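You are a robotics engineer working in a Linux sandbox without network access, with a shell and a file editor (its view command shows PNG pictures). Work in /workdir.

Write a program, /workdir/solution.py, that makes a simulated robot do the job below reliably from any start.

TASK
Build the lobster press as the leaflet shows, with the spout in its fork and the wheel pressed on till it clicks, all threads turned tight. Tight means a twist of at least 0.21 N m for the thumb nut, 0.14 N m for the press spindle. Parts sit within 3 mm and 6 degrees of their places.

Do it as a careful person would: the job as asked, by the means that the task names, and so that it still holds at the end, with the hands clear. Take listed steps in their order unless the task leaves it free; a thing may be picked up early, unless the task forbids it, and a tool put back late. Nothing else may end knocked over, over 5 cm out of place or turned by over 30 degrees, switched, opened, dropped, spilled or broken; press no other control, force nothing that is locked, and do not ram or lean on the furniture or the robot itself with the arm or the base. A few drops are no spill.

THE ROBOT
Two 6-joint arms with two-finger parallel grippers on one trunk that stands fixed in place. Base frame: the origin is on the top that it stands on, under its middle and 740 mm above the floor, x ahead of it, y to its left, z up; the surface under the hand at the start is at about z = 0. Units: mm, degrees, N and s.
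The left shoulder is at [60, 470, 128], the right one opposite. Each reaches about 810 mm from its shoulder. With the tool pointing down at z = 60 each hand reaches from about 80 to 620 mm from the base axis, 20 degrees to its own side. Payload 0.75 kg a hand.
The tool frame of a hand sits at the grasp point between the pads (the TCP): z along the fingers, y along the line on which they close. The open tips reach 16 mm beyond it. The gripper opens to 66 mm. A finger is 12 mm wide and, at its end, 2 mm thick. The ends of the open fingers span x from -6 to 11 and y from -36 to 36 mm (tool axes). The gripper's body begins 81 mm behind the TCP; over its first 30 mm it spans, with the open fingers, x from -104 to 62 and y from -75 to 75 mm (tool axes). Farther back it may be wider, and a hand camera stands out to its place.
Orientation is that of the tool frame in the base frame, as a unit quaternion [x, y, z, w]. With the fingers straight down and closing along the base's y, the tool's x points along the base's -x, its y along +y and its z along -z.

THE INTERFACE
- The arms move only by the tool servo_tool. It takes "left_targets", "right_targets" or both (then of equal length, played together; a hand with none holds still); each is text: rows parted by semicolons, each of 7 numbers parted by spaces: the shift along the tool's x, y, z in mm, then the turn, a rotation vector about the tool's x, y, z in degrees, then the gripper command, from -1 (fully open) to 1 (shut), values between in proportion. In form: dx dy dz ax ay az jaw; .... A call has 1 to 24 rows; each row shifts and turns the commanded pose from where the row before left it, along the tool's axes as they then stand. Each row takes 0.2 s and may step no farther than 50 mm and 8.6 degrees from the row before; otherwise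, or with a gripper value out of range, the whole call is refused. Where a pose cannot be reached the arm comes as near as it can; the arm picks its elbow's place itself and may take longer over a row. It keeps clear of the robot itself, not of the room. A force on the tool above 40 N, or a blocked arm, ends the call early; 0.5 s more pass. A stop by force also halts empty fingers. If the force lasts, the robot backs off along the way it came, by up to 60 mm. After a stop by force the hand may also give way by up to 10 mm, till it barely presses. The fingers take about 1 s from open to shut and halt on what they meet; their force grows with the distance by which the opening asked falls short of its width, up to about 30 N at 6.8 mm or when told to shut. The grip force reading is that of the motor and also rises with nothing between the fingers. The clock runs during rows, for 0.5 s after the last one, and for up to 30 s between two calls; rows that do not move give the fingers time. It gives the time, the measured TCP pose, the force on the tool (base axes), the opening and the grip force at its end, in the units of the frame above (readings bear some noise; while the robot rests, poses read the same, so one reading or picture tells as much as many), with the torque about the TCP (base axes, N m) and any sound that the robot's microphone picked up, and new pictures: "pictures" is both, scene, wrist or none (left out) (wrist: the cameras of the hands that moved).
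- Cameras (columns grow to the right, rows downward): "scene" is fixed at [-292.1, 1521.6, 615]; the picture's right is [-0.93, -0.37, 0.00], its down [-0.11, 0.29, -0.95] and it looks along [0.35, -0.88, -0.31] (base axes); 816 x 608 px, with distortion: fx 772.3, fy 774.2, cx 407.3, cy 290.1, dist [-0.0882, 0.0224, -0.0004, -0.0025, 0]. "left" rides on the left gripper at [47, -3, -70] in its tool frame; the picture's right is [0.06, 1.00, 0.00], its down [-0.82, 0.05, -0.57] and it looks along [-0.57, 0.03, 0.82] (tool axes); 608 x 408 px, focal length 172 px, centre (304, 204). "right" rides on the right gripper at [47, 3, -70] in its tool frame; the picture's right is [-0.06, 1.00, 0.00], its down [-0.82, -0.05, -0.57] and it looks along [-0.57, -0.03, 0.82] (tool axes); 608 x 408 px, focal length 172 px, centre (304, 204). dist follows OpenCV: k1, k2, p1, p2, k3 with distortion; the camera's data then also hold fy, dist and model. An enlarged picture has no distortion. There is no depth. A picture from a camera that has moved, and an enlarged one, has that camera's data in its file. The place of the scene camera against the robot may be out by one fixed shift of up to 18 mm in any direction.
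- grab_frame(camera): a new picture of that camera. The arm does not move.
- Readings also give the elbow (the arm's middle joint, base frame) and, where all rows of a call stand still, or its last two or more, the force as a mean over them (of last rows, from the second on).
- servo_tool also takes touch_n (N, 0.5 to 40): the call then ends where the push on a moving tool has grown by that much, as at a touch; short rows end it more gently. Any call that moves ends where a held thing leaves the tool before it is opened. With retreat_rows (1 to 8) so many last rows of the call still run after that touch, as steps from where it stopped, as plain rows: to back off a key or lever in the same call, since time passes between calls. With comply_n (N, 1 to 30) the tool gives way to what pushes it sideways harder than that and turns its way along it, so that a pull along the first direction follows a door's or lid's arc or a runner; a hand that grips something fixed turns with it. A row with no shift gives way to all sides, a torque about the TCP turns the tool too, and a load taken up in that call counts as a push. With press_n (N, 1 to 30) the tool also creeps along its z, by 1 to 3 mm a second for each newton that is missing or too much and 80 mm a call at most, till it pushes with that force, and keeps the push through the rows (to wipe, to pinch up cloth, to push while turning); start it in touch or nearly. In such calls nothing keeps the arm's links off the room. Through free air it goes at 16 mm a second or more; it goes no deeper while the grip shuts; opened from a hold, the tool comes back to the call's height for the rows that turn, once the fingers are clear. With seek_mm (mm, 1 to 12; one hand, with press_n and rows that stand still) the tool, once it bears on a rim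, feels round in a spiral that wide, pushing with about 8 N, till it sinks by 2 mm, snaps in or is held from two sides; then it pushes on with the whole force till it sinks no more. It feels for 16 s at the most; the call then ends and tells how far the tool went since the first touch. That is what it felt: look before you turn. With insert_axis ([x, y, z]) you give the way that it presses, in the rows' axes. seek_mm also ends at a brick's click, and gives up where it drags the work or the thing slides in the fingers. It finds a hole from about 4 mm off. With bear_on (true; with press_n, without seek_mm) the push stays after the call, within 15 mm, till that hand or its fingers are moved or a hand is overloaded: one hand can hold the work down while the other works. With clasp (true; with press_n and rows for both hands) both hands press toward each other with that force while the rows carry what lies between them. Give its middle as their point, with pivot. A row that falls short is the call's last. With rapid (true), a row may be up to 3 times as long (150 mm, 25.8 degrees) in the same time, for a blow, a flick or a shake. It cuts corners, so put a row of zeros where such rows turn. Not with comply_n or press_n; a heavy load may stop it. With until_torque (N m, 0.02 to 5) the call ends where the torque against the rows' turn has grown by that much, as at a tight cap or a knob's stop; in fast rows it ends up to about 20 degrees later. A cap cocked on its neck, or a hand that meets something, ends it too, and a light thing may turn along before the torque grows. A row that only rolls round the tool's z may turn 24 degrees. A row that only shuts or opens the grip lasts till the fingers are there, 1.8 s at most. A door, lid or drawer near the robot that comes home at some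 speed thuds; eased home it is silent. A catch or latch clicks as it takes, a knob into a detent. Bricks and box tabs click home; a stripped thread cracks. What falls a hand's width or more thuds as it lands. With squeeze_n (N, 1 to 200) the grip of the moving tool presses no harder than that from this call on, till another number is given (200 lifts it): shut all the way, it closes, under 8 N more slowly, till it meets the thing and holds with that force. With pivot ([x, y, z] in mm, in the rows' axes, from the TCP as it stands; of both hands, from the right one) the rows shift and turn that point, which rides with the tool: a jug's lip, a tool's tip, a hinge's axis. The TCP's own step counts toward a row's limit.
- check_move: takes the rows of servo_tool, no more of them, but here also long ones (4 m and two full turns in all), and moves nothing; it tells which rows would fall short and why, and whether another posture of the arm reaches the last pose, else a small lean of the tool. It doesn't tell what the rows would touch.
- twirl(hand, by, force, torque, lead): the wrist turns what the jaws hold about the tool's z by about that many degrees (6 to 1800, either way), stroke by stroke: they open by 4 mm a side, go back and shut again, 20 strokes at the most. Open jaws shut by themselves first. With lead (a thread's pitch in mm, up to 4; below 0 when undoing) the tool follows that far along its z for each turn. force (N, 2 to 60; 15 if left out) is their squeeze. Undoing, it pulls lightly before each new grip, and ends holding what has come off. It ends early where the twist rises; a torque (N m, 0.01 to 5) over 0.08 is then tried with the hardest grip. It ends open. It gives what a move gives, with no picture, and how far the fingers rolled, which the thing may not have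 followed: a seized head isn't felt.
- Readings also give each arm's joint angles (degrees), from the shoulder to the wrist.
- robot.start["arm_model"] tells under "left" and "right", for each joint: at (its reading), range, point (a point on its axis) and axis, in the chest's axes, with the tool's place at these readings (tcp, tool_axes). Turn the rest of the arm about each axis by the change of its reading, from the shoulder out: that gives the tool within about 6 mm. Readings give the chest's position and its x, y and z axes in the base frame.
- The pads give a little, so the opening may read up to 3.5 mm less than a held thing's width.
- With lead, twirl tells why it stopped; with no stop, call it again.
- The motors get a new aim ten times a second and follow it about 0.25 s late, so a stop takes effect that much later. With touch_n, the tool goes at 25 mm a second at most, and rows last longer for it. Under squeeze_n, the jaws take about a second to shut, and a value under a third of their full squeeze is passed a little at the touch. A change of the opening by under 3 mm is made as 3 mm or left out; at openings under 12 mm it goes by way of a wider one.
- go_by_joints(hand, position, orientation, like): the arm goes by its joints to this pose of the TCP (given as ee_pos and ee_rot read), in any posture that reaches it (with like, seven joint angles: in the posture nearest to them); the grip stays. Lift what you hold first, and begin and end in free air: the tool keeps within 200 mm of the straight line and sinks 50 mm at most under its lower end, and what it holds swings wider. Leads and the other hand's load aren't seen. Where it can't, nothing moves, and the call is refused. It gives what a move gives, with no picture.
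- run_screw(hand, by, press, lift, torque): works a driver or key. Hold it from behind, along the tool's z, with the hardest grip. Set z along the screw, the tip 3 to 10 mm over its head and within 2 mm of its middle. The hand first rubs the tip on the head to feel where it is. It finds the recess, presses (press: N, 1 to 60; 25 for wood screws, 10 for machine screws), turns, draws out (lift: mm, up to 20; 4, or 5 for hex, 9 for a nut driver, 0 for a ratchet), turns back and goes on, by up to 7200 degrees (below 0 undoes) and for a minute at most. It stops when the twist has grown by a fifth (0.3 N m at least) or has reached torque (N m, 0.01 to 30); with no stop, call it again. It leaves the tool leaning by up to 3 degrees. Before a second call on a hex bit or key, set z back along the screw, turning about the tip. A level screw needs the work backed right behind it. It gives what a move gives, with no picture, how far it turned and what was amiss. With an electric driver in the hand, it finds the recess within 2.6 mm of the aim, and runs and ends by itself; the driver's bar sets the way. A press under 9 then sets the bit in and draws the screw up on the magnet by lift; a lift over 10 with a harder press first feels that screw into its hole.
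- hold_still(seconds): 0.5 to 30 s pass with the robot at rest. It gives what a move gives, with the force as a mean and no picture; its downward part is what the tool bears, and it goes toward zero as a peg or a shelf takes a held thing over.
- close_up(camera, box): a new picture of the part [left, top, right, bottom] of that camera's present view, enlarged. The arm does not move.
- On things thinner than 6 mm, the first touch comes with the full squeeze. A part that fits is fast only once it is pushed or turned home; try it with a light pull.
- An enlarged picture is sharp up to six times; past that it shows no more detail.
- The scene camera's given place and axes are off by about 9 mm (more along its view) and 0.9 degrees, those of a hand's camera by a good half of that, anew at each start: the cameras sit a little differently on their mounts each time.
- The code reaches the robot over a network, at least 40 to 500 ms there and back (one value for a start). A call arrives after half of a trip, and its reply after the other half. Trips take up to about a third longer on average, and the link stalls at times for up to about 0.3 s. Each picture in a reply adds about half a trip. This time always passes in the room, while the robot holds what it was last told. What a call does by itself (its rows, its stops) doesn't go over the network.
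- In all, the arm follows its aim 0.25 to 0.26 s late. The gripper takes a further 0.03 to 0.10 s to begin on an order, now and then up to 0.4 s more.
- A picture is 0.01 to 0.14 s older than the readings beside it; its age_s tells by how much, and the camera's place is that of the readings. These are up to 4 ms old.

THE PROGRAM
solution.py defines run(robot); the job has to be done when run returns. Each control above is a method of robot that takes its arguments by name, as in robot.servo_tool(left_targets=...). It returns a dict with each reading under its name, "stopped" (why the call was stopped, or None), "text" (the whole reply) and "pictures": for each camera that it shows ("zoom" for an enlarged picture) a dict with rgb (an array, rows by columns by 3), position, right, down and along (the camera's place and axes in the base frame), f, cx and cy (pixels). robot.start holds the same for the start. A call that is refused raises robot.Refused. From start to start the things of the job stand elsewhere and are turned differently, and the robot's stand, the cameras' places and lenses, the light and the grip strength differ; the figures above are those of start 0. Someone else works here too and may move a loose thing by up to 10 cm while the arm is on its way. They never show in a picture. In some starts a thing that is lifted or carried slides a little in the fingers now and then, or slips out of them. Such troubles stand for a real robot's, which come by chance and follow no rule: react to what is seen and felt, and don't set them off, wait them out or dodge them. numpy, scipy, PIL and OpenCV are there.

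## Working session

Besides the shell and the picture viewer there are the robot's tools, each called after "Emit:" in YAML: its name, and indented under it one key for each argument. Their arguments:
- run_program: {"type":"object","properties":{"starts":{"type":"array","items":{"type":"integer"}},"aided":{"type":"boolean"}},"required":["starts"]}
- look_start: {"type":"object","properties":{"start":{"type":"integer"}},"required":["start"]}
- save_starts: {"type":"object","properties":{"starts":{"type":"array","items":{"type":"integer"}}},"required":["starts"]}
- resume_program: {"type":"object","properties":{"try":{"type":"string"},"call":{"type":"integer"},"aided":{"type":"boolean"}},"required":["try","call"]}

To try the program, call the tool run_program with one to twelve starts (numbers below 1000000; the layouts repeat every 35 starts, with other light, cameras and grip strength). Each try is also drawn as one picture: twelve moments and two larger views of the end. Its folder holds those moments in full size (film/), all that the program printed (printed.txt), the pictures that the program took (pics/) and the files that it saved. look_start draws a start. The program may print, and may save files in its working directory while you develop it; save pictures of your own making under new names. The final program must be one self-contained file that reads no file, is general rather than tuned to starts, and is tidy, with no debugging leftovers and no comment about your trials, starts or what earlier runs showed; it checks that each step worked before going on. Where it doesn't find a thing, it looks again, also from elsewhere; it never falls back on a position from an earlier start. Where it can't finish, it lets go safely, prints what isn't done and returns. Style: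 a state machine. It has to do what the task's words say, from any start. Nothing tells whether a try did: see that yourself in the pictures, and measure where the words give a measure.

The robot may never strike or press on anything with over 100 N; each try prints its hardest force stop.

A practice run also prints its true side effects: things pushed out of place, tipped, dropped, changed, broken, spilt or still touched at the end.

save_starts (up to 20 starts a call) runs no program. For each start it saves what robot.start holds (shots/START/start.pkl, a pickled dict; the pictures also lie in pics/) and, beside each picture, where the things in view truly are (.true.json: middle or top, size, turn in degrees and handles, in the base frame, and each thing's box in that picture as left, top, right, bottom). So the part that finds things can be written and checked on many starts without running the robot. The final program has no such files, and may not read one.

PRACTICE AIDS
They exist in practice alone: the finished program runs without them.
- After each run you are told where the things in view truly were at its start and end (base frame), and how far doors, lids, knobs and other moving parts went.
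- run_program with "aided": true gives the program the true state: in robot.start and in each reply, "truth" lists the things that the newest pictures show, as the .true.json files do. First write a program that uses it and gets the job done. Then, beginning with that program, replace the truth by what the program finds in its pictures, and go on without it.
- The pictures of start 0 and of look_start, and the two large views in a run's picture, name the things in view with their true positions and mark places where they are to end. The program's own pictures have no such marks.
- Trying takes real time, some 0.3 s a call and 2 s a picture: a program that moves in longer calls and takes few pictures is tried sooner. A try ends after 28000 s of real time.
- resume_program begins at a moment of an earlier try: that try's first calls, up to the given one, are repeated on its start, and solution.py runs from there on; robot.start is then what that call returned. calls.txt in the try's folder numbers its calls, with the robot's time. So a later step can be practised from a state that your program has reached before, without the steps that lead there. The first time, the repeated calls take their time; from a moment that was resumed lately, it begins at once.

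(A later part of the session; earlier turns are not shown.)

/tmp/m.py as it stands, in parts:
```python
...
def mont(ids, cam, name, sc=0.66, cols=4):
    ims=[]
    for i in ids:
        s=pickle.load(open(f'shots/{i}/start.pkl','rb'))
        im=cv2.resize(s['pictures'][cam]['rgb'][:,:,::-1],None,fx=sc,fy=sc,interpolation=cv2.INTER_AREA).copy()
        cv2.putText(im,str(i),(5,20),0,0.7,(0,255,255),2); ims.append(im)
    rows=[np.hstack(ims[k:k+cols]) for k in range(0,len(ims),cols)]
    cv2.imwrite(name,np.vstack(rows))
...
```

```bash
cd /workdir; ls runs; cat runs/*start0/printed.txt
```

```text
003_start0
004_start0
004_start1
/workdir/runs/004_start0 2 ['Refused', 'start']
start 0.0 [305.8, 177.2, 261.0] [ 0.69  0.57 -0.23] [-0.4, -0.2, -0.3] [-0.01, -0.01, 0.0] [50.0, 5.6, 0.0, 76.8, 0.0, 98.6, 49.7] 66.0 0.0 None 0.0
zero 0.9 [305.8, 177.3, 261.0] [ 0.69  0.57 -0.23] [-0.5, -0.8, 0.5] [0.05, 0.09, -0.01] [50.0, 5.6, 0.0, 76.8, 0.0, 98.6, 49.7] 66.0 0.0 None 1.2
zero 1.9 [305.8, 177.3, 260.9] [ 0.69  0.57 -0.23] [-0.3, -0.2, 0.8] [-0.01, 0.09, -0.01] [50.0, 5.5, 0.0, 76.8, 0.0, 98.6, 49.7] 66.0 0.1 None 2.4
zero 2.8 [305.8, 177.3, 260.9] [ 0.69  0.57 -0.23] [1.0, -0.4, 0.7] [0.03, 0.04, -0.01] [50.0, 5.5, 0.0, 76.8, 0.0, 98.6, 49.7] 66.0 0.1 None 3.7
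time: 2.8
left_ee_pos: [305.8, 177.3, 260.9]
left_ee_rot: [0.002, 1.0, 0.006, -0.005]
left_contact_force: [1.0, -0.4, 0.7]
left_mean force: [0.28, -0.44, 0.44]
left_wrist_torque: [0.03, 0.04, -0.01]
left_gripper_width: 66.0
left_grip_force: 0.1
left_joint angles: [50.0, 5.5, 0.0, 76.8, 0.0, 98.6, 49.7]
left_elbow: [117.0, 402.0, 421.0]
right_ee_pos: [334.8, -110.0, 256.5]
right_ee_rot: [-0.003, 1.0, -0.006, -0.004]
right_contact_force: [-0.7, -0.1, 0.3]
right_mean force: [0.07, 0.22, 0.33]
right_wrist_torque: [0.04, 0.05, -0.01]
right_gripper_width: 66.0
right_grip_force: 0.1
right_joint angles: [52.6, 21.3, 0.0, 55.2, 0.0, 104.4, 52.2]
right_elbow: [160.0, -339.1, 386.2]
left joints allow a turn about the tool's z of: [220.0, -120.0]
chest position: [-0.1, -0.2, 127.9]
chest axes: [[1.0, 0.0, 0.0], [0.0, 1.0, 0.0], [0.0, 0.0, 1.0]]
y+1 3.8 [305.8, 177.2, 260.8] [ 0.69  0.57 -0.23] [1.6, -1.7, 1.7] [0.07, 0.08, 0.0] [50.0, 5.6, 0.0, 76.9, 0.0, 98.6, 49.7] 66.0 0.0 None 5.0
y+1 4.7 [305.8, 177.3, 260.7] [ 0.69  0.57 -0.23] [1.6, -1.4, 1.8] [-0.03, 0.01, 0.01] [50.0, 5.5, 0.0, 76.9, 0.0, 98.6, 49.7] 66.0 0.1 None 6.2
y+1 5.7 [305.5, 177.7, 260.1] [ 0.8   0.69 -0.23] [3.4, -2.2, 2.4] [0.01, 0.09, 0.01] [50.0, 5.5, 0.0, 77.0, 0.0, 98.6, 49.7] 66.0 0.0 None 7.7
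y+1 6.6 [305.6, 177.9, 260.0] [ 0.92  0.69 -0.23] [2.4, -3.7, 1.9] [0.01, 0.07, 0.01] [49.9, 5.5, 0.0, 77.1, 0.0, 98.6, 49.7] 66.0 0.1 None 10.3
y+1 7.6 [306.4, 179.6, 258.3] [ 1.15  0.92 -0.23] [2.9, -3.1, 2.6] [0.04, 0.11, -0.03] [49.7, 5.5, 0.0, 77.4, 0.0, 98.5, 49.4] 66.0 0.0 None 11.8
y+1 8.5 [306.4, 180.7, 258.0] [ 1.15  0.92 -0.23] [3.0, -3.6, 2.2] [0.06, 0.08, -0.02] [49.6, 5.4, 0.0, 77.7, 0.0, 98.5, 49.3] 66.0 0.0 None 13.0
y-1 9.5 [306.5, 180.7, 258.0] [ 1.15  0.92 -0.23] [1.9, -3.3, 1.7] [0.02, 0.08, 0.04] [49.6, 5.3, 0.0, 77.7, 0.0, 98.4, 49.3] 66.0 0.1 None 14.2
y-1 10.4 [306.4, 180.7, 258.0] [ 1.15  0.92 -0.23] [1.2, -1.7, 0.4] [0.02, 0.02, -0.02] [49.6, 5.3, 0.0, 77.7, 0.0, 98.4, 49.3] 66.0 0.0 None 15.4
y-1 11.4 [306.3, 180.7, 258.1] [ 1.03  0.92 -0.23] [-0.7, 0.1, -1.8] [-0.06, -0.05, -0.02] [49.6, 5.3, 0.0, 77.7, 0.0, 98.4, 49.3] 66.0 0.1 None 16.8
y-1 12.3 [305.9, 180.4, 258.4] [ 1.03  0.8  -0.23] [-0.6, 2.5, -2.5] [-0.12, -0.04, -0.01] [49.7, 5.3, 0.0, 77.6, 0.0, 98.4, 49.4] 66.0 0.1 None 19.2
y-1 13.3 [306.2, 179.9, 259.7] [ 0.92  0.69 -0.23] [-2.3, 2.9, -2.5] [-0.08, -0.05, 0.02] [49.7, 5.3, 0.0, 77.4, 0.0, 98.4, 49.4] 66.0 0.0 None 20.7
y-1 14.2 [306.0, 178.7, 261.4] [ 0.69  0.46 -0.23] [-2.7, 3.1, -2.9] [-0.08, -0.02, 0.0] [49.8, 5.3, 0.0, 77.1, 0.0, 98.5, 49.6] 66.0 0.0 None 22.2
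up2 15.2 [305.6, 178.4, 263.1] [ 0.69  0.46 -0.23] [-2.5, 3.5, -3.1] [-0.07, -0.03, 0.0] [49.9, 5.3, 0.0, 76.7, 0.0, 98.9, 49.7] 66.0 0.1 None 23.5
up2 16.2 [305.5, 178.3, 264.7] [ 0.69  0.46 -0.23] [-2.3, 3.5, -2.8] [-0.06, -0.02, -0.01] [49.9, 5.4, 0.0, 76.3, 0.0, 99.2, 49.7] 66.0 0.1 None 24.8
up2 17.1 [305.1, 178.6, 266.2] [ 0.8   0.57 -0.23] [-2.9, 2.9, -3.1] [-0.05, -0.05, 0.04] [49.9, 5.4, 0.0, 76.0, 0.0, 99.6, 49.7] 66.0 0.1 None 26.1
up2 18.1 [305.3, 178.8, 268.1] [ 0.69  0.57 -0.23] [-3.3, 3.0, -2.5] [-0.11, -0.09, 0.04] [49.9, 5.4, 0.0, 75.6, 0.0, 99.9, 49.7] 66.0 0.1 None 28.1
up2 19.0 [304.8, 178.9, 270.1] [ 0.8   0.57 -0.23] [-2.2, 3.5, -2.3] [-0.08, -0.05, 0.01] [49.9, 5.4, 0.0, 75.2, 0.0, 100.3, 49.7] 66.0 0.1 None 29.6
up2 20.0 [305.2, 178.7, 272.9] [ 0.69  0.46 -0.23] [-1.7, 2.9, -1.9] [-0.06, -0.02, -0.03] [49.9, 5.5, 0.0, 74.6, 0.0, 100.8, 49.7] 66.0 0.0 None 31.0
dn2 20.9 [305.2, 178.6, 272.9] [ 0.69  0.46 -0.23] [-0.5, 1.6, 0.5] [0.06, 0.05, 0.01] [49.9, 5.6, 0.0, 74.5, 0.0, 100.8, 49.7] 66.0 0.1 None 32.0
dn2 21.9 [305.7, 177.6, 272.4] [ 0.57  0.34 -0.23] [1.7, -1.3, 2.1] [0.05, 0.07, 0.0] [50.0, 5.6, 0.0, 74.6, 0.0, 100.4, 49.7] 66.0 0.1 None 33.2
dn2 22.8 [306.0, 177.3, 270.6] [ 0.46  0.34 -0.23] [1.5, -2.2, 1.8] [0.06, 0.08, 0.01] [50.0, 5.6, 0.0, 74.9, 0.0, 100.1, 49.7] 66.0 0.0 None 34.7
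dn2 23.8 [306.1, 177.1, 269.4] [ 0.46  0.34 -0.23] [1.3, -2.2, 1.1] [0.06, 0.1, 0.03] [50.0, 5.6, 0.0, 75.2, 0.0, 99.8, 49.7] 66.0 0.0 None 37.1
dn2 24.7 [305.8, 177.2, 266.3] [ 0.57  0.34 -0.23] [1.9, -2.5, 1.7] [0.08, 0.08, 0.0] [50.0, 5.6, 0.0, 75.8, 0.0, 99.4, 49.7] 66.0 0.0 None 38.4
dn2 25.6 [306.0, 177.0, 264.6] [ 0.57  0.34 -0.23] [2.7, -2.6, 1.7] [0.06, 0.05, -0.01] [50.0, 5.6, 0.0, 76.1, 0.0, 99.1, 49.7] 66.0 0.1 None 39.5
y+40 26.6 [306.6, 215.3, 259.4] [0.92 0.8  0.  ] [2.5, -3.7, 1.3] [0.03, 0.08, -0.01] [45.9, 0.2, 0.0, 83.8, 0.0, 97.3, 45.9] 66.0 0.0 None 40.8
hold 29.3 [306.2, 215.8, 258.5] [1.03 0.92 0.  ] [2.7, -2.2, 2.4] [0.03, 0.02, 0.06] [45.9, 0.1, 0.0, 84.1, 0.0, 97.2, 45.9] 66.0 0.0 None 43.8
y-40 30.3 [302.6, 180.1, 260.2] [ 0.69  0.46 -0.34] [-2.8, 3.4, -2.4] [-0.04, -0.06, 0.01] [50.1, 4.6, 0.0, 78.2, 0.0, 98.1, 49.6] 66.0 0.1 None 46.2
hold 33.0 [303.1, 179.6, 261.0] [ 0.57  0.46 -0.34] [-2.6, 3.0, -1.3] [-0.13, -0.04, -0.02] [50.1, 4.7, 0.0, 77.9, 0.0, 98.2, 49.7] 66.0 0.0 None 50.1
x+40 34.0 [265.6, 176.2, 260.0] [ 1.15  0.69 -0.46] [2.8, -3.1, 1.6] [0.04, 0.05, 0.01] [55.0, 1.0, 0.0, 82.7, 0.0, 97.6, 54.5] 66.0 0.0 None 51.6
hold 36.7 [265.2, 176.7, 259.5] [ 1.26  0.69 -0.34] [1.4, -2.6, 1.5] [0.04, 0.06, -0.02] [55.1, 0.9, 0.0, 82.9, 0.0, 97.5, 54.7] 66.0 0.1 None 55.2
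x-40 37.6 [303.2, 178.9, 261.8] [0.69 0.46 0.  ] [-2.5, 3.5, -3.3] [-0.1, 0.02, 0.02] [50.1, 4.9, 0.0, 77.6, 0.0, 98.4, 50.1] 66.0 0.1 None 57.5
hold 40.4 [303.6, 178.7, 262.3] [ 0.69  0.46 -0.11] [-2.2, 2.6, -2.1] [-0.08, -0.06, 0.03] [50.1, 5.0, 0.0, 77.2, 0.0, 98.6, 50.0] 66.0 0.0 None 61.0
up40 41.3 [304.4, 177.6, 302.2] [ 0.69  0.46 -0.23] [-2.4, 2.8, -2.8] [-0.02, -0.02, 0.0] [50.1, 7.0, 0.0, 66.9, 0.0, 107.0, 49.8] 66.0 0.0 None 62.4
hold 44.1 [304.9, 177.4, 303.4] [ 0.57  0.46 -0.23] [-2.7, 2.8, -2.6] [-0.04, -0.06, 0.03] [50.1, 7.2, 0.0, 66.4, 0.0, 107.2, 49.8] 66.0 0.0 None 65.3
dn40 45.0 [306.9, 174.8, 261.9] [ 1.15  0.92 -0.23] [2.9, -3.9, 1.7] [0.08, 0.05, -0.02] [50.1, 6.5, 0.0, 75.4, -0.1, 99.7, 49.8] 66.0 0.0 None 67.9
hold 47.7 [306.7, 175.5, 261.2] [ 1.15  0.92 -0.23] [2.7, -3.8, 1.5] [0.05, 0.03, -0.02] [50.1, 6.3, 0.0, 75.7, -0.1, 99.5, 49.8] 66.0 0.0 None 71.3
roll20 48.7 [306.5, 175.4, 261.3] [  0.92   1.15 -19.81] [2.7, -2.6, 1.8] [0.02, 0.07, 0.01] [50.1, 6.3, 0.0, 75.8, 0.0, 99.4, 30.3] 66.0 0.1 None 72.9
roll-20 49.6 [306.6, 175.2, 260.3] [ 1.03  1.03 -0.57] [2.4, -3.3, 2.4] [0.11, 0.05, 0.01] [50.1, 6.3, 0.0, 76.0, 0.1, 99.1, 49.4] 66.0 0.0 None 74.6
shut 51.4 [306.3, 175.2, 259.2] [ 1.03  1.03 -0.34] [2.3, -1.6, 0.6] [0.03, -0.01, 0.01] [50.0, 6.2, 0.0, 76.3, 0.1, 99.0, 49.7] 0.0 23.7 None 78.0
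half 52.8 [306.2, 175.3, 259.3] [ 1.03  1.03 -0.34] [1.7, -2.6, 1.9] [0.01, -0.03, -0.01] [50.0, 6.2, 0.0, 76.3, 0.1, 99.0, 49.7] 32.9 0.1 None 80.0
0.5 53.9 [306.2, 175.4, 259.4] [ 1.03  1.03 -0.34] [1.8, -2.5, 0.6] [0.02, 0.0, -0.02] [50.0, 6.2, 0.0, 76.3, 0.1, 99.0, 49.7] 16.1 0.0 None 81.5
-0.5 55.2 [306.1, 175.5, 259.5] [ 1.03  1.03 -0.34] [2.1, -2.2, 0.5] [0.01, 0.02, 0.0] [50.0, 6.2, 0.0, 76.3, 0.1, 99.0, 49.7] 49.0 0.0 None 83.5
open 56.4 [306.1, 175.6, 259.6] [ 1.03  1.03 -0.34] [1.8, -2.0, 0.4] [0.0, -0.03, 0.0] [50.0, 6.1, 0.0, 76.3, 0.2, 99.0, 49.7] 66.0 0.1 None 86.0
{'stopped': None, 'text': 'left hand would fall short: row 1, 2 (row 1: joint 5 at its end (1 is at the shoulder); short by 138.0 mm and 0.0 degrees; no clear posture reaches the last pose from here)', 'left hand would fall short': 'row 1, 2 (row 1: joint 5 at its end (1 is at the shoulder); short by 138.0 mm and 0.0 degrees; no clear posture reaches the last pose from here)', 'pictures': {}}
hold 77.4 [305.7, 176.6, 260.9] [ 0.92  0.92 -0.34] [1.3, -2.2, 1.0] [0.05, 0.03, -0.01] [50.0, 5.8, 0.0, 76.5, 0.2, 98.9, 49.7] 66.0 0.1 None 111.8
{'stopped': None, 'text': 'taken', 'taken': ''}
115.09760284423828
{'stopped': None, 'text': '2.04 times; it has an f, cx and cy of its own', '2.04 times; it has an f, cx and cy of its own': ''}
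116.76615524291992
gbj 79.2 [301.1, 197.0, 251.6] [1.03 1.03 0.  ] [2.7, -3.0, 2.6] [0.07, 0.02, 0.03] [48.5, 2.1, 0.0, 83.1, 0.2, 96.3, 48.5] 66.0 0.1 None 118.6
time: 79.2
left_ee_pos: [301.1, 197.0, 251.6]
left_ee_rot: [0.0, 1.0, 0.009, -0.009]
left_contact_force: [2.7, -3.0, 2.6]
left_wrist_torque: [0.07, 0.02, 0.03]
left_gripper_width: 66.0
left_grip_force: 0.1
left_joint angles: [48.5, 2.1, 0.0, 83.1, 0.2, 96.3, 48.5]
left_elbow: [107.0, 416.8, 426.0]
right_ee_pos: [334.3, -109.8, 256.3]
right_ee_rot: [-0.003, 1.0, -0.007, -0.004]
right_contact_force: [-0.2, -0.9, 0.6]
right_wrist_torque: [0.05, 0.02, -0.02]
right_gripper_width: 66.0
right_grip_force: 0.0
right_joint angles: [52.7, 21.2, 0.0, 55.3, 0.0, 104.4, 52.3]
right_elbow: [159.0, -338.9, 385.9]
chest position: [-0.1, -0.2, 127.9]
chest axes: [[1.0, 0.0, 0.0], [0.0, 1.0, 0.0], [0.0, 0.0, 1.0]]
twirl 85.4 [300.8, 198.3, 251.3] [0.92 1.03 0.11] [2.3, -2.8, 1.8] [0.04, 0.05, -0.01] [48.3, 1.8, 0.0, 83.4, 0.2, 96.2, 48.4] 0.0 0.0 the jaws are shut, and hold nothing 129.2
time: 85.4
left_ee_pos: [300.8, 198.3, 251.3]
left_ee_rot: [-0.001, 1.0, 0.008, -0.009]
left_contact_force: [2.3, -2.8, 1.8]
left_mean force: [2.46, -2.83, 1.27]
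left_wrist_torque: [0.04, 0.05, -0.01]
left_gripper_width: 0.0
left_grip_force: 0.0
left_joint angles: [48.3, 1.8, 0.0, 83.4, 0.2, 96.2, 48.4]
left_elbow: [106.0, 419.0, 426.0]
right_ee_pos: [334.4, -109.7, 256.8]
right_ee_rot: [-0.003, 1.0, -0.006, -0.004]
right_contact_force: [-0.8, -1.3, -1.5]
right_mean force: [-1.43, -1.37, -1.5]
right_wrist_torque: [0.04, -0.06, 0.0]
right_gripper_width: 66.0
right_grip_force: 0.1
right_joint angles: [52.7, 21.3, 0.0, 55.2, 0.0, 104.5, 52.3]
right_elbow: [159.9, -339.1, 386.0]
chest position: [-0.1, -0.2, 127.9]
chest axes: [[1.0, 0.0, 0.0], [0.0, 1.0, 0.0], [0.0, 0.0, 1.0]]
fingers rolled: 0.0
strokes: 0
stopped: the jaws are shut, and hold nothing
```

```bash
mkdir -p /workdir/dev; cd /workdir
cat > dev/k0.py <<'E'
import numpy as np, time, pickle
from scipy.spatial.transform import Rotation as Rot
np.set_printoptions(precision=2, suppress=True, linewidth=200)
def T_of(R,p):
    T=np.eye(4); T[:3,:3]=R; T[:3,3]=p; return T
def rotv(v): return Rot.from_rotvec(v).as_matrix()
def logR(R): return Rot.from_matrix(R).as_rotvec()
def facing(yaw,tilt=0,roll=0):
    y,t=np.radians([yaw,tilt])
    z=np.array([np.sin(t)*np.cos(y),np.sin(t)*np.sin(y),-np.cos(t)])
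    x=-np.array([np.cos(t)*np.cos(y),np.cos(t)*np.sin(y),np.sin(t)])
    return np.column_stack([x,np.cross(z,x),z])@rotv([0,0,np.radians(roll)])
USE=[0,1,3,4,5,6]
class Kin:
    def __init__(s,m,chest):
        s.at=np.radians(m['at'])[USE]; s.pt=np.array(m['point'])[USE]+chest
        s.ax=np.array(m['axis'])[USE]; s.ax/=np.linalg.norm(s.ax,axis=1)[:,None]
        s.rng=np.radians(m['range'])[USE]
        s.T0=T_of(Rot.from_matrix(np.array(m['tool_axes']).T).as_matrix(),np.array(m['tcp'])+chest)
    def fk(s,q,jac=False):
        T=np.eye(4); A=[];P=[]
        for j in range(6):
            A.append(T[:3,:3]@s.ax[j]); P.append(T[:3,:3]@s.pt[j]+T[:3,3])
            R=rotv(s.ax[j]*(q[j]-s.at[j])); T=T@T_of(R,s.pt[j]-R@s.pt[j])
        T=T@s.T0
        if not jac: return T
        A=np.array(A);P=np.array(P)
        return T,np.vstack([np.cross(A,T[:3,3]-P).T,A.T])
    def ik(s,T,q):
        q=np.array(q,float); W=np.array([1,1,1,200,200,200.])
        for i in range(60):
            Tq,J=s.fk(q,True); e=np.r_[T[:3,3]-Tq[:3,3],logR(T[:3,:3]@Tq[:3,:3].T)]*W
            if np.abs(e).max()<1e-3: break
            J=J*W[:,None]; d=np.linalg.solve(J.T@J+4*np.eye(6),J.T@e); d*=min(1,0.3/np.abs(d).max()); q+=d
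        return q,np.abs(e).max()
class Rec:
    def __init__(s,robot):
        s.r=robot; s.start=robot.start; s.Refused=robot.Refused; s.log=[('start',{},s.strip(robot.start))]; s.tag=''
    def strip(s,r):
        d={k:v for k,v in r.items() if k!='pictures'}
        d['pictures']={c:{a:b for a,b in p.items() if a!='rgb'} for c,p in r.get('pictures',{}).items()}; d['real']=time.time(); d['tag']=getattr(s,'tag',''); return d
    def __getattr__(s,n):
        def f(**k):
            r=getattr(s.r,n)(**k); s.log.append((n,k,s.strip(r))); pickle.dump(s.log,open('log.pkl','wb')); return r
        return f
class Arm:
    def __init__(s,robot,name):
        s.robot=robot; s.n=name; s.k=Kin(robot.start['arm_model'][name],np.array([0,0,128.])); s.jaw=-1; s.take(robot.start); s.cmd=s.T.copy()
    def take(s,r):
        s.r=r; s.T=T_of(Rot.from_quat(r[s.n+'_ee_rot']).as_matrix(),r[s.n+'_ee_pos']); s.q=np.radians(r[s.n+'_joint angles'])[USE]
    def play(s,poses,jaw=None,**k):
        if jaw is not None: s.jaw=jaw
        rows=[]
        for T in poses:
            D=np.linalg.inv(s.cmd)@T; rows.append(' '.join(f'{v:.3f}' for v in [*D[:3,3],*np.degrees(logR(D[:3,:3])),s.jaw])); s.cmd=T
        for i in range(0,len(rows),24):
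            r=s.robot.servo_tool(**{s.n+'_targets':';'.join(rows[i:i+24])},**k); s.take(r)
            if r['stopped']: print('stopped',r['stopped']); s.cmd=s.T.copy(); break
        return r
    def line(s,p,R=None,step=40,**k):
        A=s.cmd; R=A[:3,:3] if R is None else R; p=np.array(p,float)
        w=logR(R@A[:3,:3].T); n=int(max(1,np.ceil(np.linalg.norm(p-A[:3,3])/step),np.ceil(np.degrees(np.linalg.norm(w))/8)))
        return s.play([T_of(rotv(w*t)@A[:3,:3],A[:3,3]+(p-A[:3,3])*t) for t in np.arange(1,n+1)/n],**k)
    def joint(s,p,R,step=40,**k):
        q0,_=s.k.ik(s.cmd,s.q); q1,e=s.k.ik(T_of(R,p),q0)
        if e>1: print('unreachable',p,e)
        n=1
        while True:
            P=[s.k.fk(q0+(q1-q0)*t) for t in np.arange(n+1)/n]
            if all(np.linalg.norm(a[:3,3]-b[:3,3])<step and np.linalg.norm(logR(a[:3,:3].T@b[:3,:3]))<0.14 for a,b in zip(P,P[1:])): break
            n+=1
        return s.play(P[1:],**k)
CAM={'left':T_of(np.array([[0.06,1,0],[-.82,.05,-.57],[-.57,.03,.82]]).T,[47,-3,-70]),'right':T_of(np.array([[-0.06,1,0],[-.82,-.05,-.57],[-.57,-.03,.82]]).T,[47,3,-70])}
def zoom(robot,cam,pic,p,z):
    R=np.column_stack([pic['right'],pic['down'],pic['along']]); c=R.T@(np.array(p)-pic['position'])
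    u,v=pic['cx']+pic['f']*c[0]/c[2],pic['cy']+pic['f']*c[1]/c[2]
    H,W=(608,816) if cam=='scene' else (408,608); w,h=W/z/2,H/z/2
    u=np.clip(u,w,W-w); v=np.clip(v,h,H-h)
    return robot.close_up(camera=cam,box=[int(u-w),int(v-h),int(u+w),int(v+h)])
def hzoom(a,p,z):
    C=a.T@CAM[a.n]
    return zoom(a.robot,a.n,dict(position=C[:3,3],right=C[:3,0],down=C[:3,1],along=C[:3,2],f=171.9,cx=304,cy=204),p,z)
E
cat > dev/e1.py <<'E'
def run(robot):
    robot=Rec(robot); L=Arm(robot,'left'); R=Arm(robot,'right')
    sc=robot.start['pictures']['scene']
    for p in ([300,390,36],[420,320,25],[453,-160,90],[380,-260,25],[280,55,30]): zoom(robot,'scene',sc,p,6)
    # leaflet
    L.joint([420,60,300],facing(-10,10)); robot.grab_frame(camera='left')
    hzoom(L,[615,-12,133],1.6)
    # base from the left hand
    for p,y,t in (([300,55,240],-30,0),([260,140,240],-70,0),([200,60,240],0,0),([272,130,250],-90,-15)):
        L.joint(p,facing(y,t)); robot.tag='base'; robot.grab_frame(camera='left'); hzoom(L,[272,55,20],2.5)
    L.line([280,250,260]); 
    for p,y,t,tg,z in (([279,267,140],0,0,[279,267,70],2.2),([280,390,120],0,0,[280,390,50],1.6),([330,390,110],-90,0,[300,390,50],1.6),([440,385,90],0,0,[440,385,25],2.2),([402,261,80],-30,0,[402,261,25],1.7)):
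        L.line(L.cmd[:3,3]*[1,1,0]+[0,0,150]); L.joint([p[0],p[1],150],facing(y,t)); L.line(p); robot.tag='ltray'; robot.grab_frame(camera='left'); hzoom(L,tg,z)
    L.line([402,261,250])
    for p,y,t,tg,z in (([360,-200,110],0,0,[368,-200,25],1.3),([277,-197,70],0,0,[277,-197,18],4),([418,-318,70],0,0,[418,-318,19],2.5),([340,-330,70],20,25,[418,-318,19],2.5),([453,-200,180],30,0,[453,-200,130],4)):
        R.line(R.cmd[:3,3]*[1,1,0]+[0,0,190]); R.joint([p[0],p[1],190],facing(y,t)); R.line(p); robot.tag='rtray'; robot.grab_frame(camera='right'); hzoom(R,tg,z)
    R.line([400,-200,250]); R.joint([450,-20,260],facing(20,15)); robot.grab_frame(camera='right')
    for p in ([590,-150,50],[590,-10,50],[590,130,50]): hzoom(R,p,3.5)
E
cat dev/k0.py dev/e1.py > solution.py
```

```text
(no output)
```

Emit:
run_program:
  starts: [0]

```text
start 0: the program crashed; ended at 0 s after 1 calls; force stops 0; side effects: none; picture: runs/005_start0/film.png
truly, at the start (base frame, mm): press base middle [272.0, 55.0, 92.0], turned 161.0 degrees; juice pot middle [267.0, 390.0, 36.0], turned -80.0 degrees; shell basket middle [279.0, 267.0, 46.0], turned -91.0 degrees; plunger middle [440.0, 385.0, 25.0], turned -91.0 degrees; column middle [453.0, -125.0, 72.0], turned -90.0 degrees; column middle [453.0, -200.0, 72.0], turned -90.0 degrees; yoke middle [368.0, -200.0, 25.0], turned -90.0 degrees; thumb nut middle [293.0, -305.0, 18.0], turned -49.0 degrees; thumb nut middle [277.0, -197.0, 18.0], turned 88.0 degrees; press spindle middle [418.0, -318.0, 19.0], turned -100.0 degrees; hand wheel middle [402.0, 261.0, 19.0], turned -174.0 degrees; peg drainer middle [363.0, -200.0, 17.0], turned -90.0 degrees; pot tray middle [351.0, 327.0, 8.0], turned -91.0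 degrees; lobster press leaflet middle [615.0, -12.0, 133.0], turned -89.0 degrees
truly, at the end (base frame, mm): press base middle [272.0, 55.0, 92.0], turned 161.0 degrees; juice pot middle [267.0, 390.0, 36.0], turned -80.0 degrees; shell basket middle [279.0, 267.0, 46.0], turned -91.0 degrees; plunger middle [440.0, 385.0, 25.0], turned -91.0 degrees; column middle [453.0, -125.0, 72.0], turned -90.0 degrees; column middle [453.0, -200.0, 72.0], turned -90.0 degrees; yoke middle [368.0, -200.0, 25.0], turned -90.0 degrees; thumb nut middle [293.0, -305.0, 18.0], turned -49.0 degrees; thumb nut middle [277.0, -197.0, 18.0], turned 88.0 degrees; press spindle middle [418.0, -318.0, 19.0], turned -100.0 degrees; hand wheel middle [402.0, 261.0, 19.0], turned -174.0 degrees; peg drainer middle [363.0, -200.0, 17.0], turned -90.0 degrees; pot tray middle [351.0, 327.0, 8.0], turned -91.0 degrees; lobster press leaflet middle [615.0, -12.0, 133.0], turned -89.0 degrees
Traceback (most recent call last):
  File "solution.py", line 86, in run
    for p in ([300,390,36],[420,320,25],[453,-160,90],[380,-260,25],[280,55,30]): zoom(robot,'scene',sc,p,6)
                                                                                  ~~~~^^^^^^^^^^^^^^^^^^^^^^
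  File "solution.py", line 79, in zoom
    return robot.close_up(camera=cam,box=[int(u-w),int(v-h),int(u+w),int(v+h)])
           ~~~~~~~~~~~~~~^^^^^^^^^^^^^^^^^^^^^^^^^^^^^^^^^^^^^^^^^^^^^^^^^^^^^^
  File "solution.py", line 44, in f
    r=getattr(s.r,n)(**k); s.log.append((n,k,s.strip(r))); pickle.dump(s.log,open('log.pkl','wb')); return r
                                                           ~~~~~~~~~~~^^^^^^^^^^^^^^^^^^^^^^^^^^^^
AttributeError: Can't get local object 'Rec.__getattr__.<locals>.f'
```

```bash
cd /workdir; ls runs/005_start0/pics | grep png | tr '\n' ' '
```

```text
000_left.png 000_right.png 000_scene.png 001_zoom.png 
```

```bash
cd /workdir; sed -i "s/d\['tag'\]=getattr(s,'tag','')/d['tag']=s.tag/; s/s.r=robot; s.start=robot.start;/s.tag=''; s.r=robot; s.start=robot.start;/" dev/k0.py; cat dev/k0.py dev/e1.py > solution.py
```

```text
(no output)
```

Emit:
run_program:
  starts: [0]

```text
start 0: the program ran to its end; ended at 77 s after 78 calls; force stops 0; side effects: none; picture: runs/006_start0/film.png
truly, at the start (base frame, mm): press base middle [272.0, 55.0, 92.0], turned 161.0 degrees; juice pot middle [267.0, 390.0, 36.0], turned -80.0 degrees; shell basket middle [279.0, 267.0, 46.0], turned -91.0 degrees; plunger middle [440.0, 385.0, 25.0], turned -91.0 degrees; column middle [453.0, -125.0, 72.0], turned -90.0 degrees; column middle [453.0, -200.0, 72.0], turned -90.0 degrees; yoke middle [368.0, -200.0, 25.0], turned -90.0 degrees; thumb nut middle [293.0, -305.0, 18.0], turned -49.0 degrees; thumb nut middle [277.0, -197.0, 18.0], turned 88.0 degrees; press spindle middle [418.0, -318.0, 19.0], turned -100.0 degrees; hand wheel middle [402.0, 261.0, 19.0], turned -174.0 degrees; peg drainer middle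 [363.0, -200.0, 17.0], turned -90.0 degrees; pot tray middle [351.0, 327.0, 8.0], turned -91.0 degrees; lobster press leaflet middle [615.0, -12.0, 133.0], turned -89.0 degrees
truly, at the end (base frame, mm): press base middle [272.0, 55.0, 92.0], turned 161.0 degrees; juice pot middle [267.0, 390.0, 36.0], turned -80.0 degrees; shell basket middle [279.0, 267.0, 46.0], turned -91.0 degrees; plunger middle [440.0, 385.0, 25.0], turned -91.0 degrees; column middle [453.0, -125.0, 72.0], turned -90.0 degrees; column middle [453.0, -200.0, 72.0], turned -90.0 degrees; yoke middle [368.0, -200.0, 25.0], turned -90.0 degrees; thumb nut middle [293.0, -305.0, 18.0], turned -49.0 degrees; thumb nut middle [277.0, -197.0, 18.0], turned 88.0 degrees; press spindle middle [418.0, -318.0, 19.0], turned -100.0 degrees; hand wheel middle [402.0, 261.0, 19.0], turned -174.0 degrees; lobster press leaflet middle [615.0, -12.0, 133.0], turned -89.0 degrees; pot tray middle [351.0, 327.0, 8.0], turned -91.0 degrees; peg drainer middle [363.0, -200.0, 17.0], turned -90.0 degrees
unreachable [420, 60, 300] 20.957832550765914
unreachable [450, -20, 260] 21.301840741849063
```

```bash
cd /workdir; ls runs/006_start0/pics | grep png | tr '\n' ' '
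```

```text
000_left.png 000_right.png 000_scene.png 001_zoom.png 002_zoom.png 003_zoom.png 004_zoom.png 005_zoom.png 007_left.png 008_zoom.png 011_left.png 012_zoom.png 014_left.png 015_zoom.png 018_left.png 019_zoom.png 021_left.png 022_zoom.png 029_left.png 030_zoom.png 034_left.png 035_zoom.png 040_left.png 041_zoom.png 046_left.png 047_zoom.png 052_left.png 053_zoom.png 059_right.png 060_zoom.png 065_right.png 066_zoom.png 071_right.png 072_zoom.png 077_right.png 078_zoom.png 083_right.png 084_zoom.png 087_right.png 089_zoom.png 090_zoom.png 091_zoom.png 
```

```bash
cd /workdir; cat > dev/mont.py <<'E'
import sys, cv2, numpy as np, glob
# usage: mont.py run out cols scale id[r] ...
run,out,cols,sc=sys.argv[1],sys.argv[2],int(sys.argv[3]),float(sys.argv[4]); ims=[]
for a in sys.argv[5:]:
    n=int(a.rstrip('r')); f=sorted(glob.glob(f'runs/{run}/pics/{n:03d}_*.png'))[0]; im=cv2.imread(f)
    if a.endswith('r'): im=im[::-1,::-1]
    im=cv2.resize(im,None,fx=sc,fy=sc,interpolation=cv2.INTER_AREA if sc<1 else cv2.INTER_CUBIC).copy(); cv2.putText(im,str(n),(3,16),0,0.55,(0,255,255),2); ims.append(im)
h=max(i.shape[0] for i in ims); w=max(i.shape[1] for i in ims)
ims=[np.pad(i,((0,h-i.shape[0]),(0,w-i.shape[1]),(0,0))) for i in ims]
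while len(ims)%cols: ims.append(ims[0]*0)
cv2.imwrite(out,np.vstack([np.hstack(ims[k:k+cols]) for k in range(0,len(ims),cols)]))
E
python3 dev/mont.py 006_start0 v/a.png 2 1 8r 89r 90r 91r; python3 dev/mont.py 006_start0 v/b.png 3 0.85 12 15 22 30 35 41 47 53 60;  python3 dev/mont.py 006_start0 v/c.png 2 1 66 72 78 84
```

```text
(no output)
```

View /workdir/v/a.png

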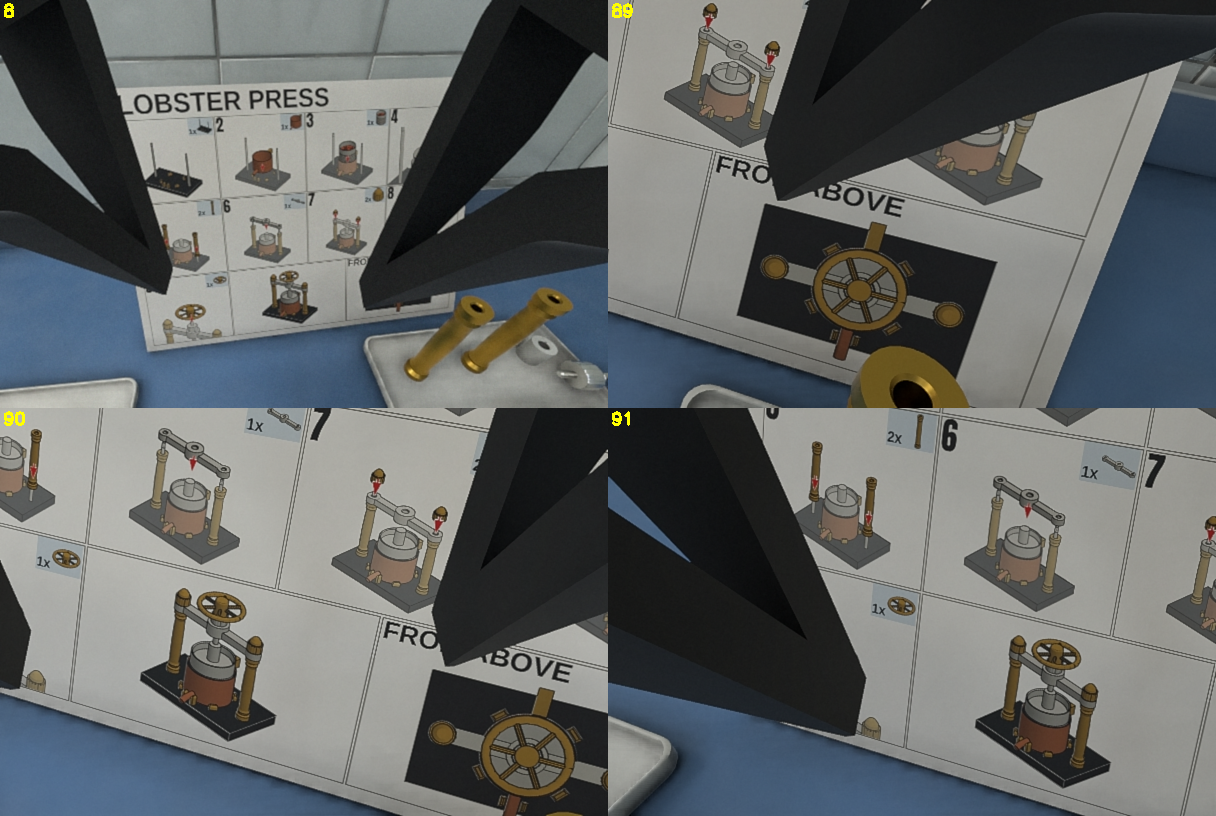

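View /workdir/v/b.png

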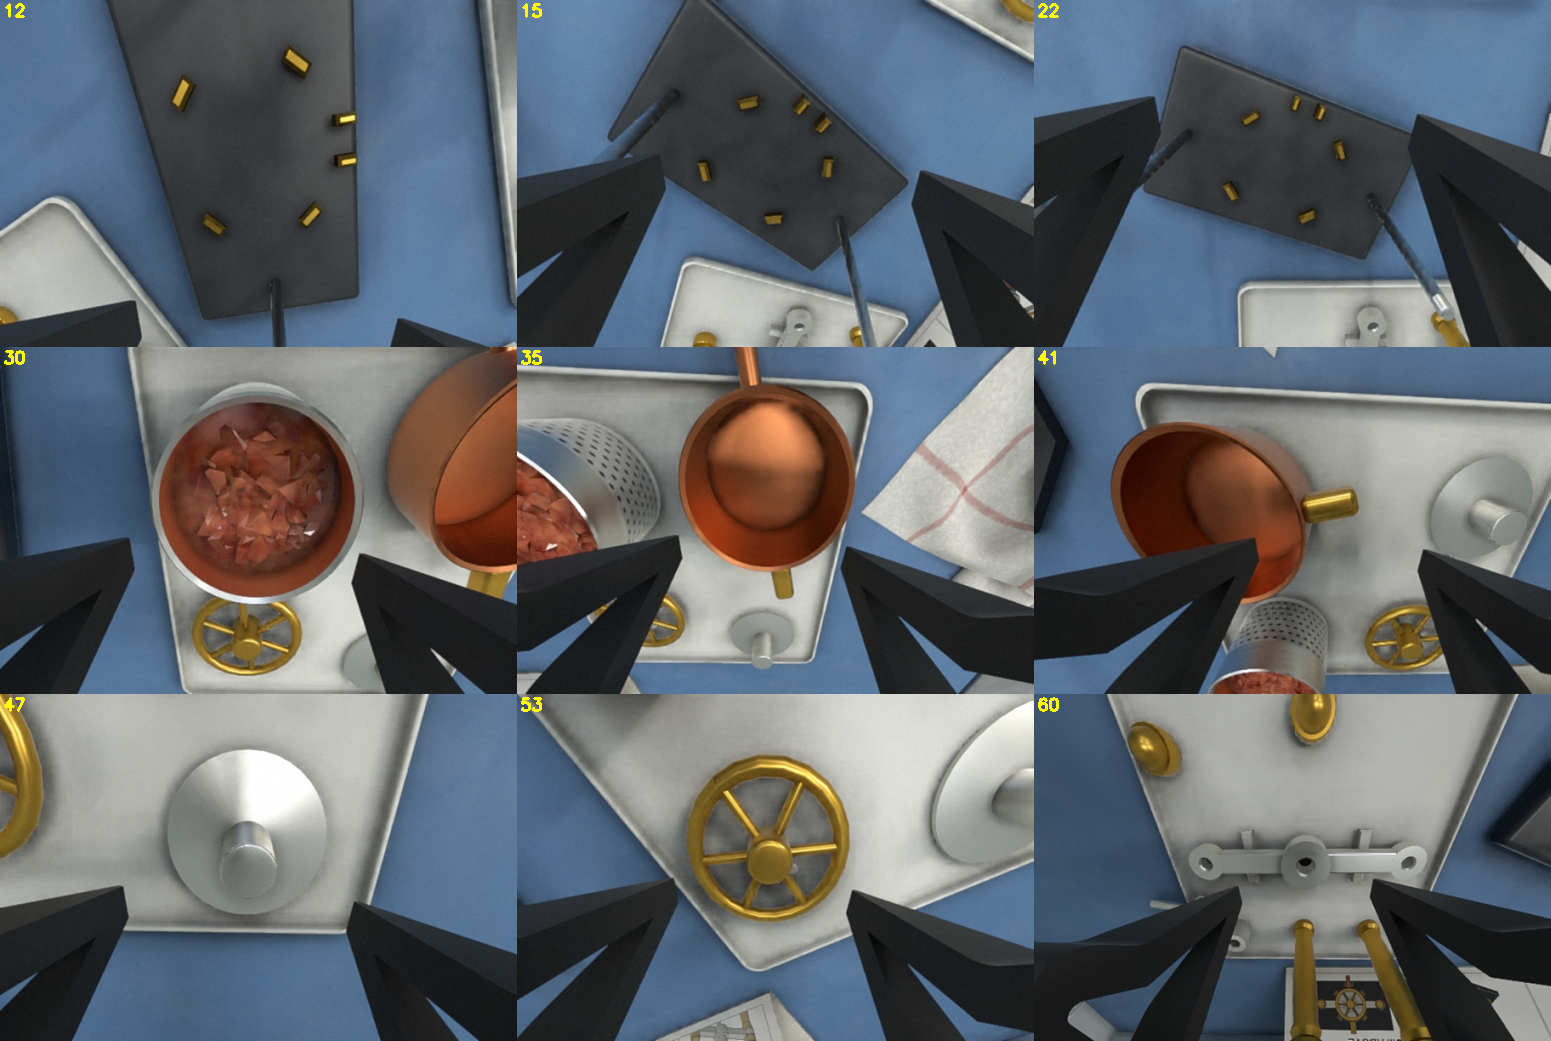

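View /workdir/v/c.png

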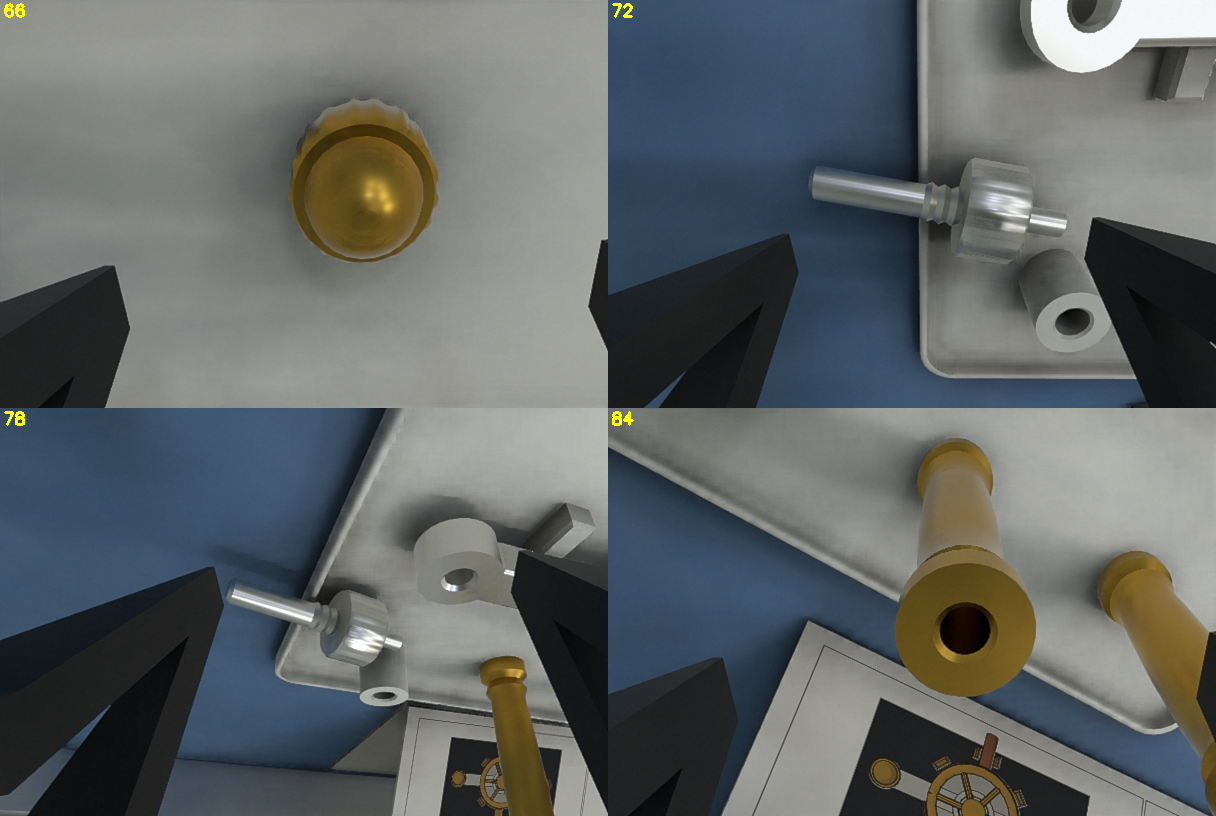

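```bash
cd /workdir; python3 dev/mont.py 006_start0 v/a.png 2 1 1 2 3 4; cat runs/006_start0/pics/00[1-4]_zoom.json
```

```text
{"position": [-292.1, 1521.6, 615.0], "right": [-0.9303, -0.3668, 0.0], "down": [-0.1145, 0.2903, -0.9501], "along": [0.3485, -0.8838, -0.3121], "f": 4611.4, "cx": 865.2, "cy": -208.1, "age_s": 0.103}{"position": [-292.1, 1521.6, 615.0], "right": [-0.9303, -0.3668, 0.0], "down": [-0.1145, 0.2903, -0.9501], "along": [0.3485, -0.8838, -0.3121], "f": 4564.3, "cx": 1092.2, "cy": -94.0, "age_s": 0.084}{"position": [-292.1, 1521.6, 615.0], "right": [-0.9303, -0.3668, 0.0], "down": [-0.1145, 0.2903, -0.9501], "along": [0.3485, -0.8838, -0.3121], "f": 4628.1, "cx": 595.7, "cy": 485.8, "age_s": 0.064}{"position": [-292.1, 1521.6, 615.0], "right": [-0.9303, -0.3668, 0.0], "down": [-0.1145, 0.2903, -0.9501], "along": [0.3485, -0.8838, -0.3121], "f": 4625.1, "cx": 343.4, "cy": 384.2, "age_s": 0.121}
```

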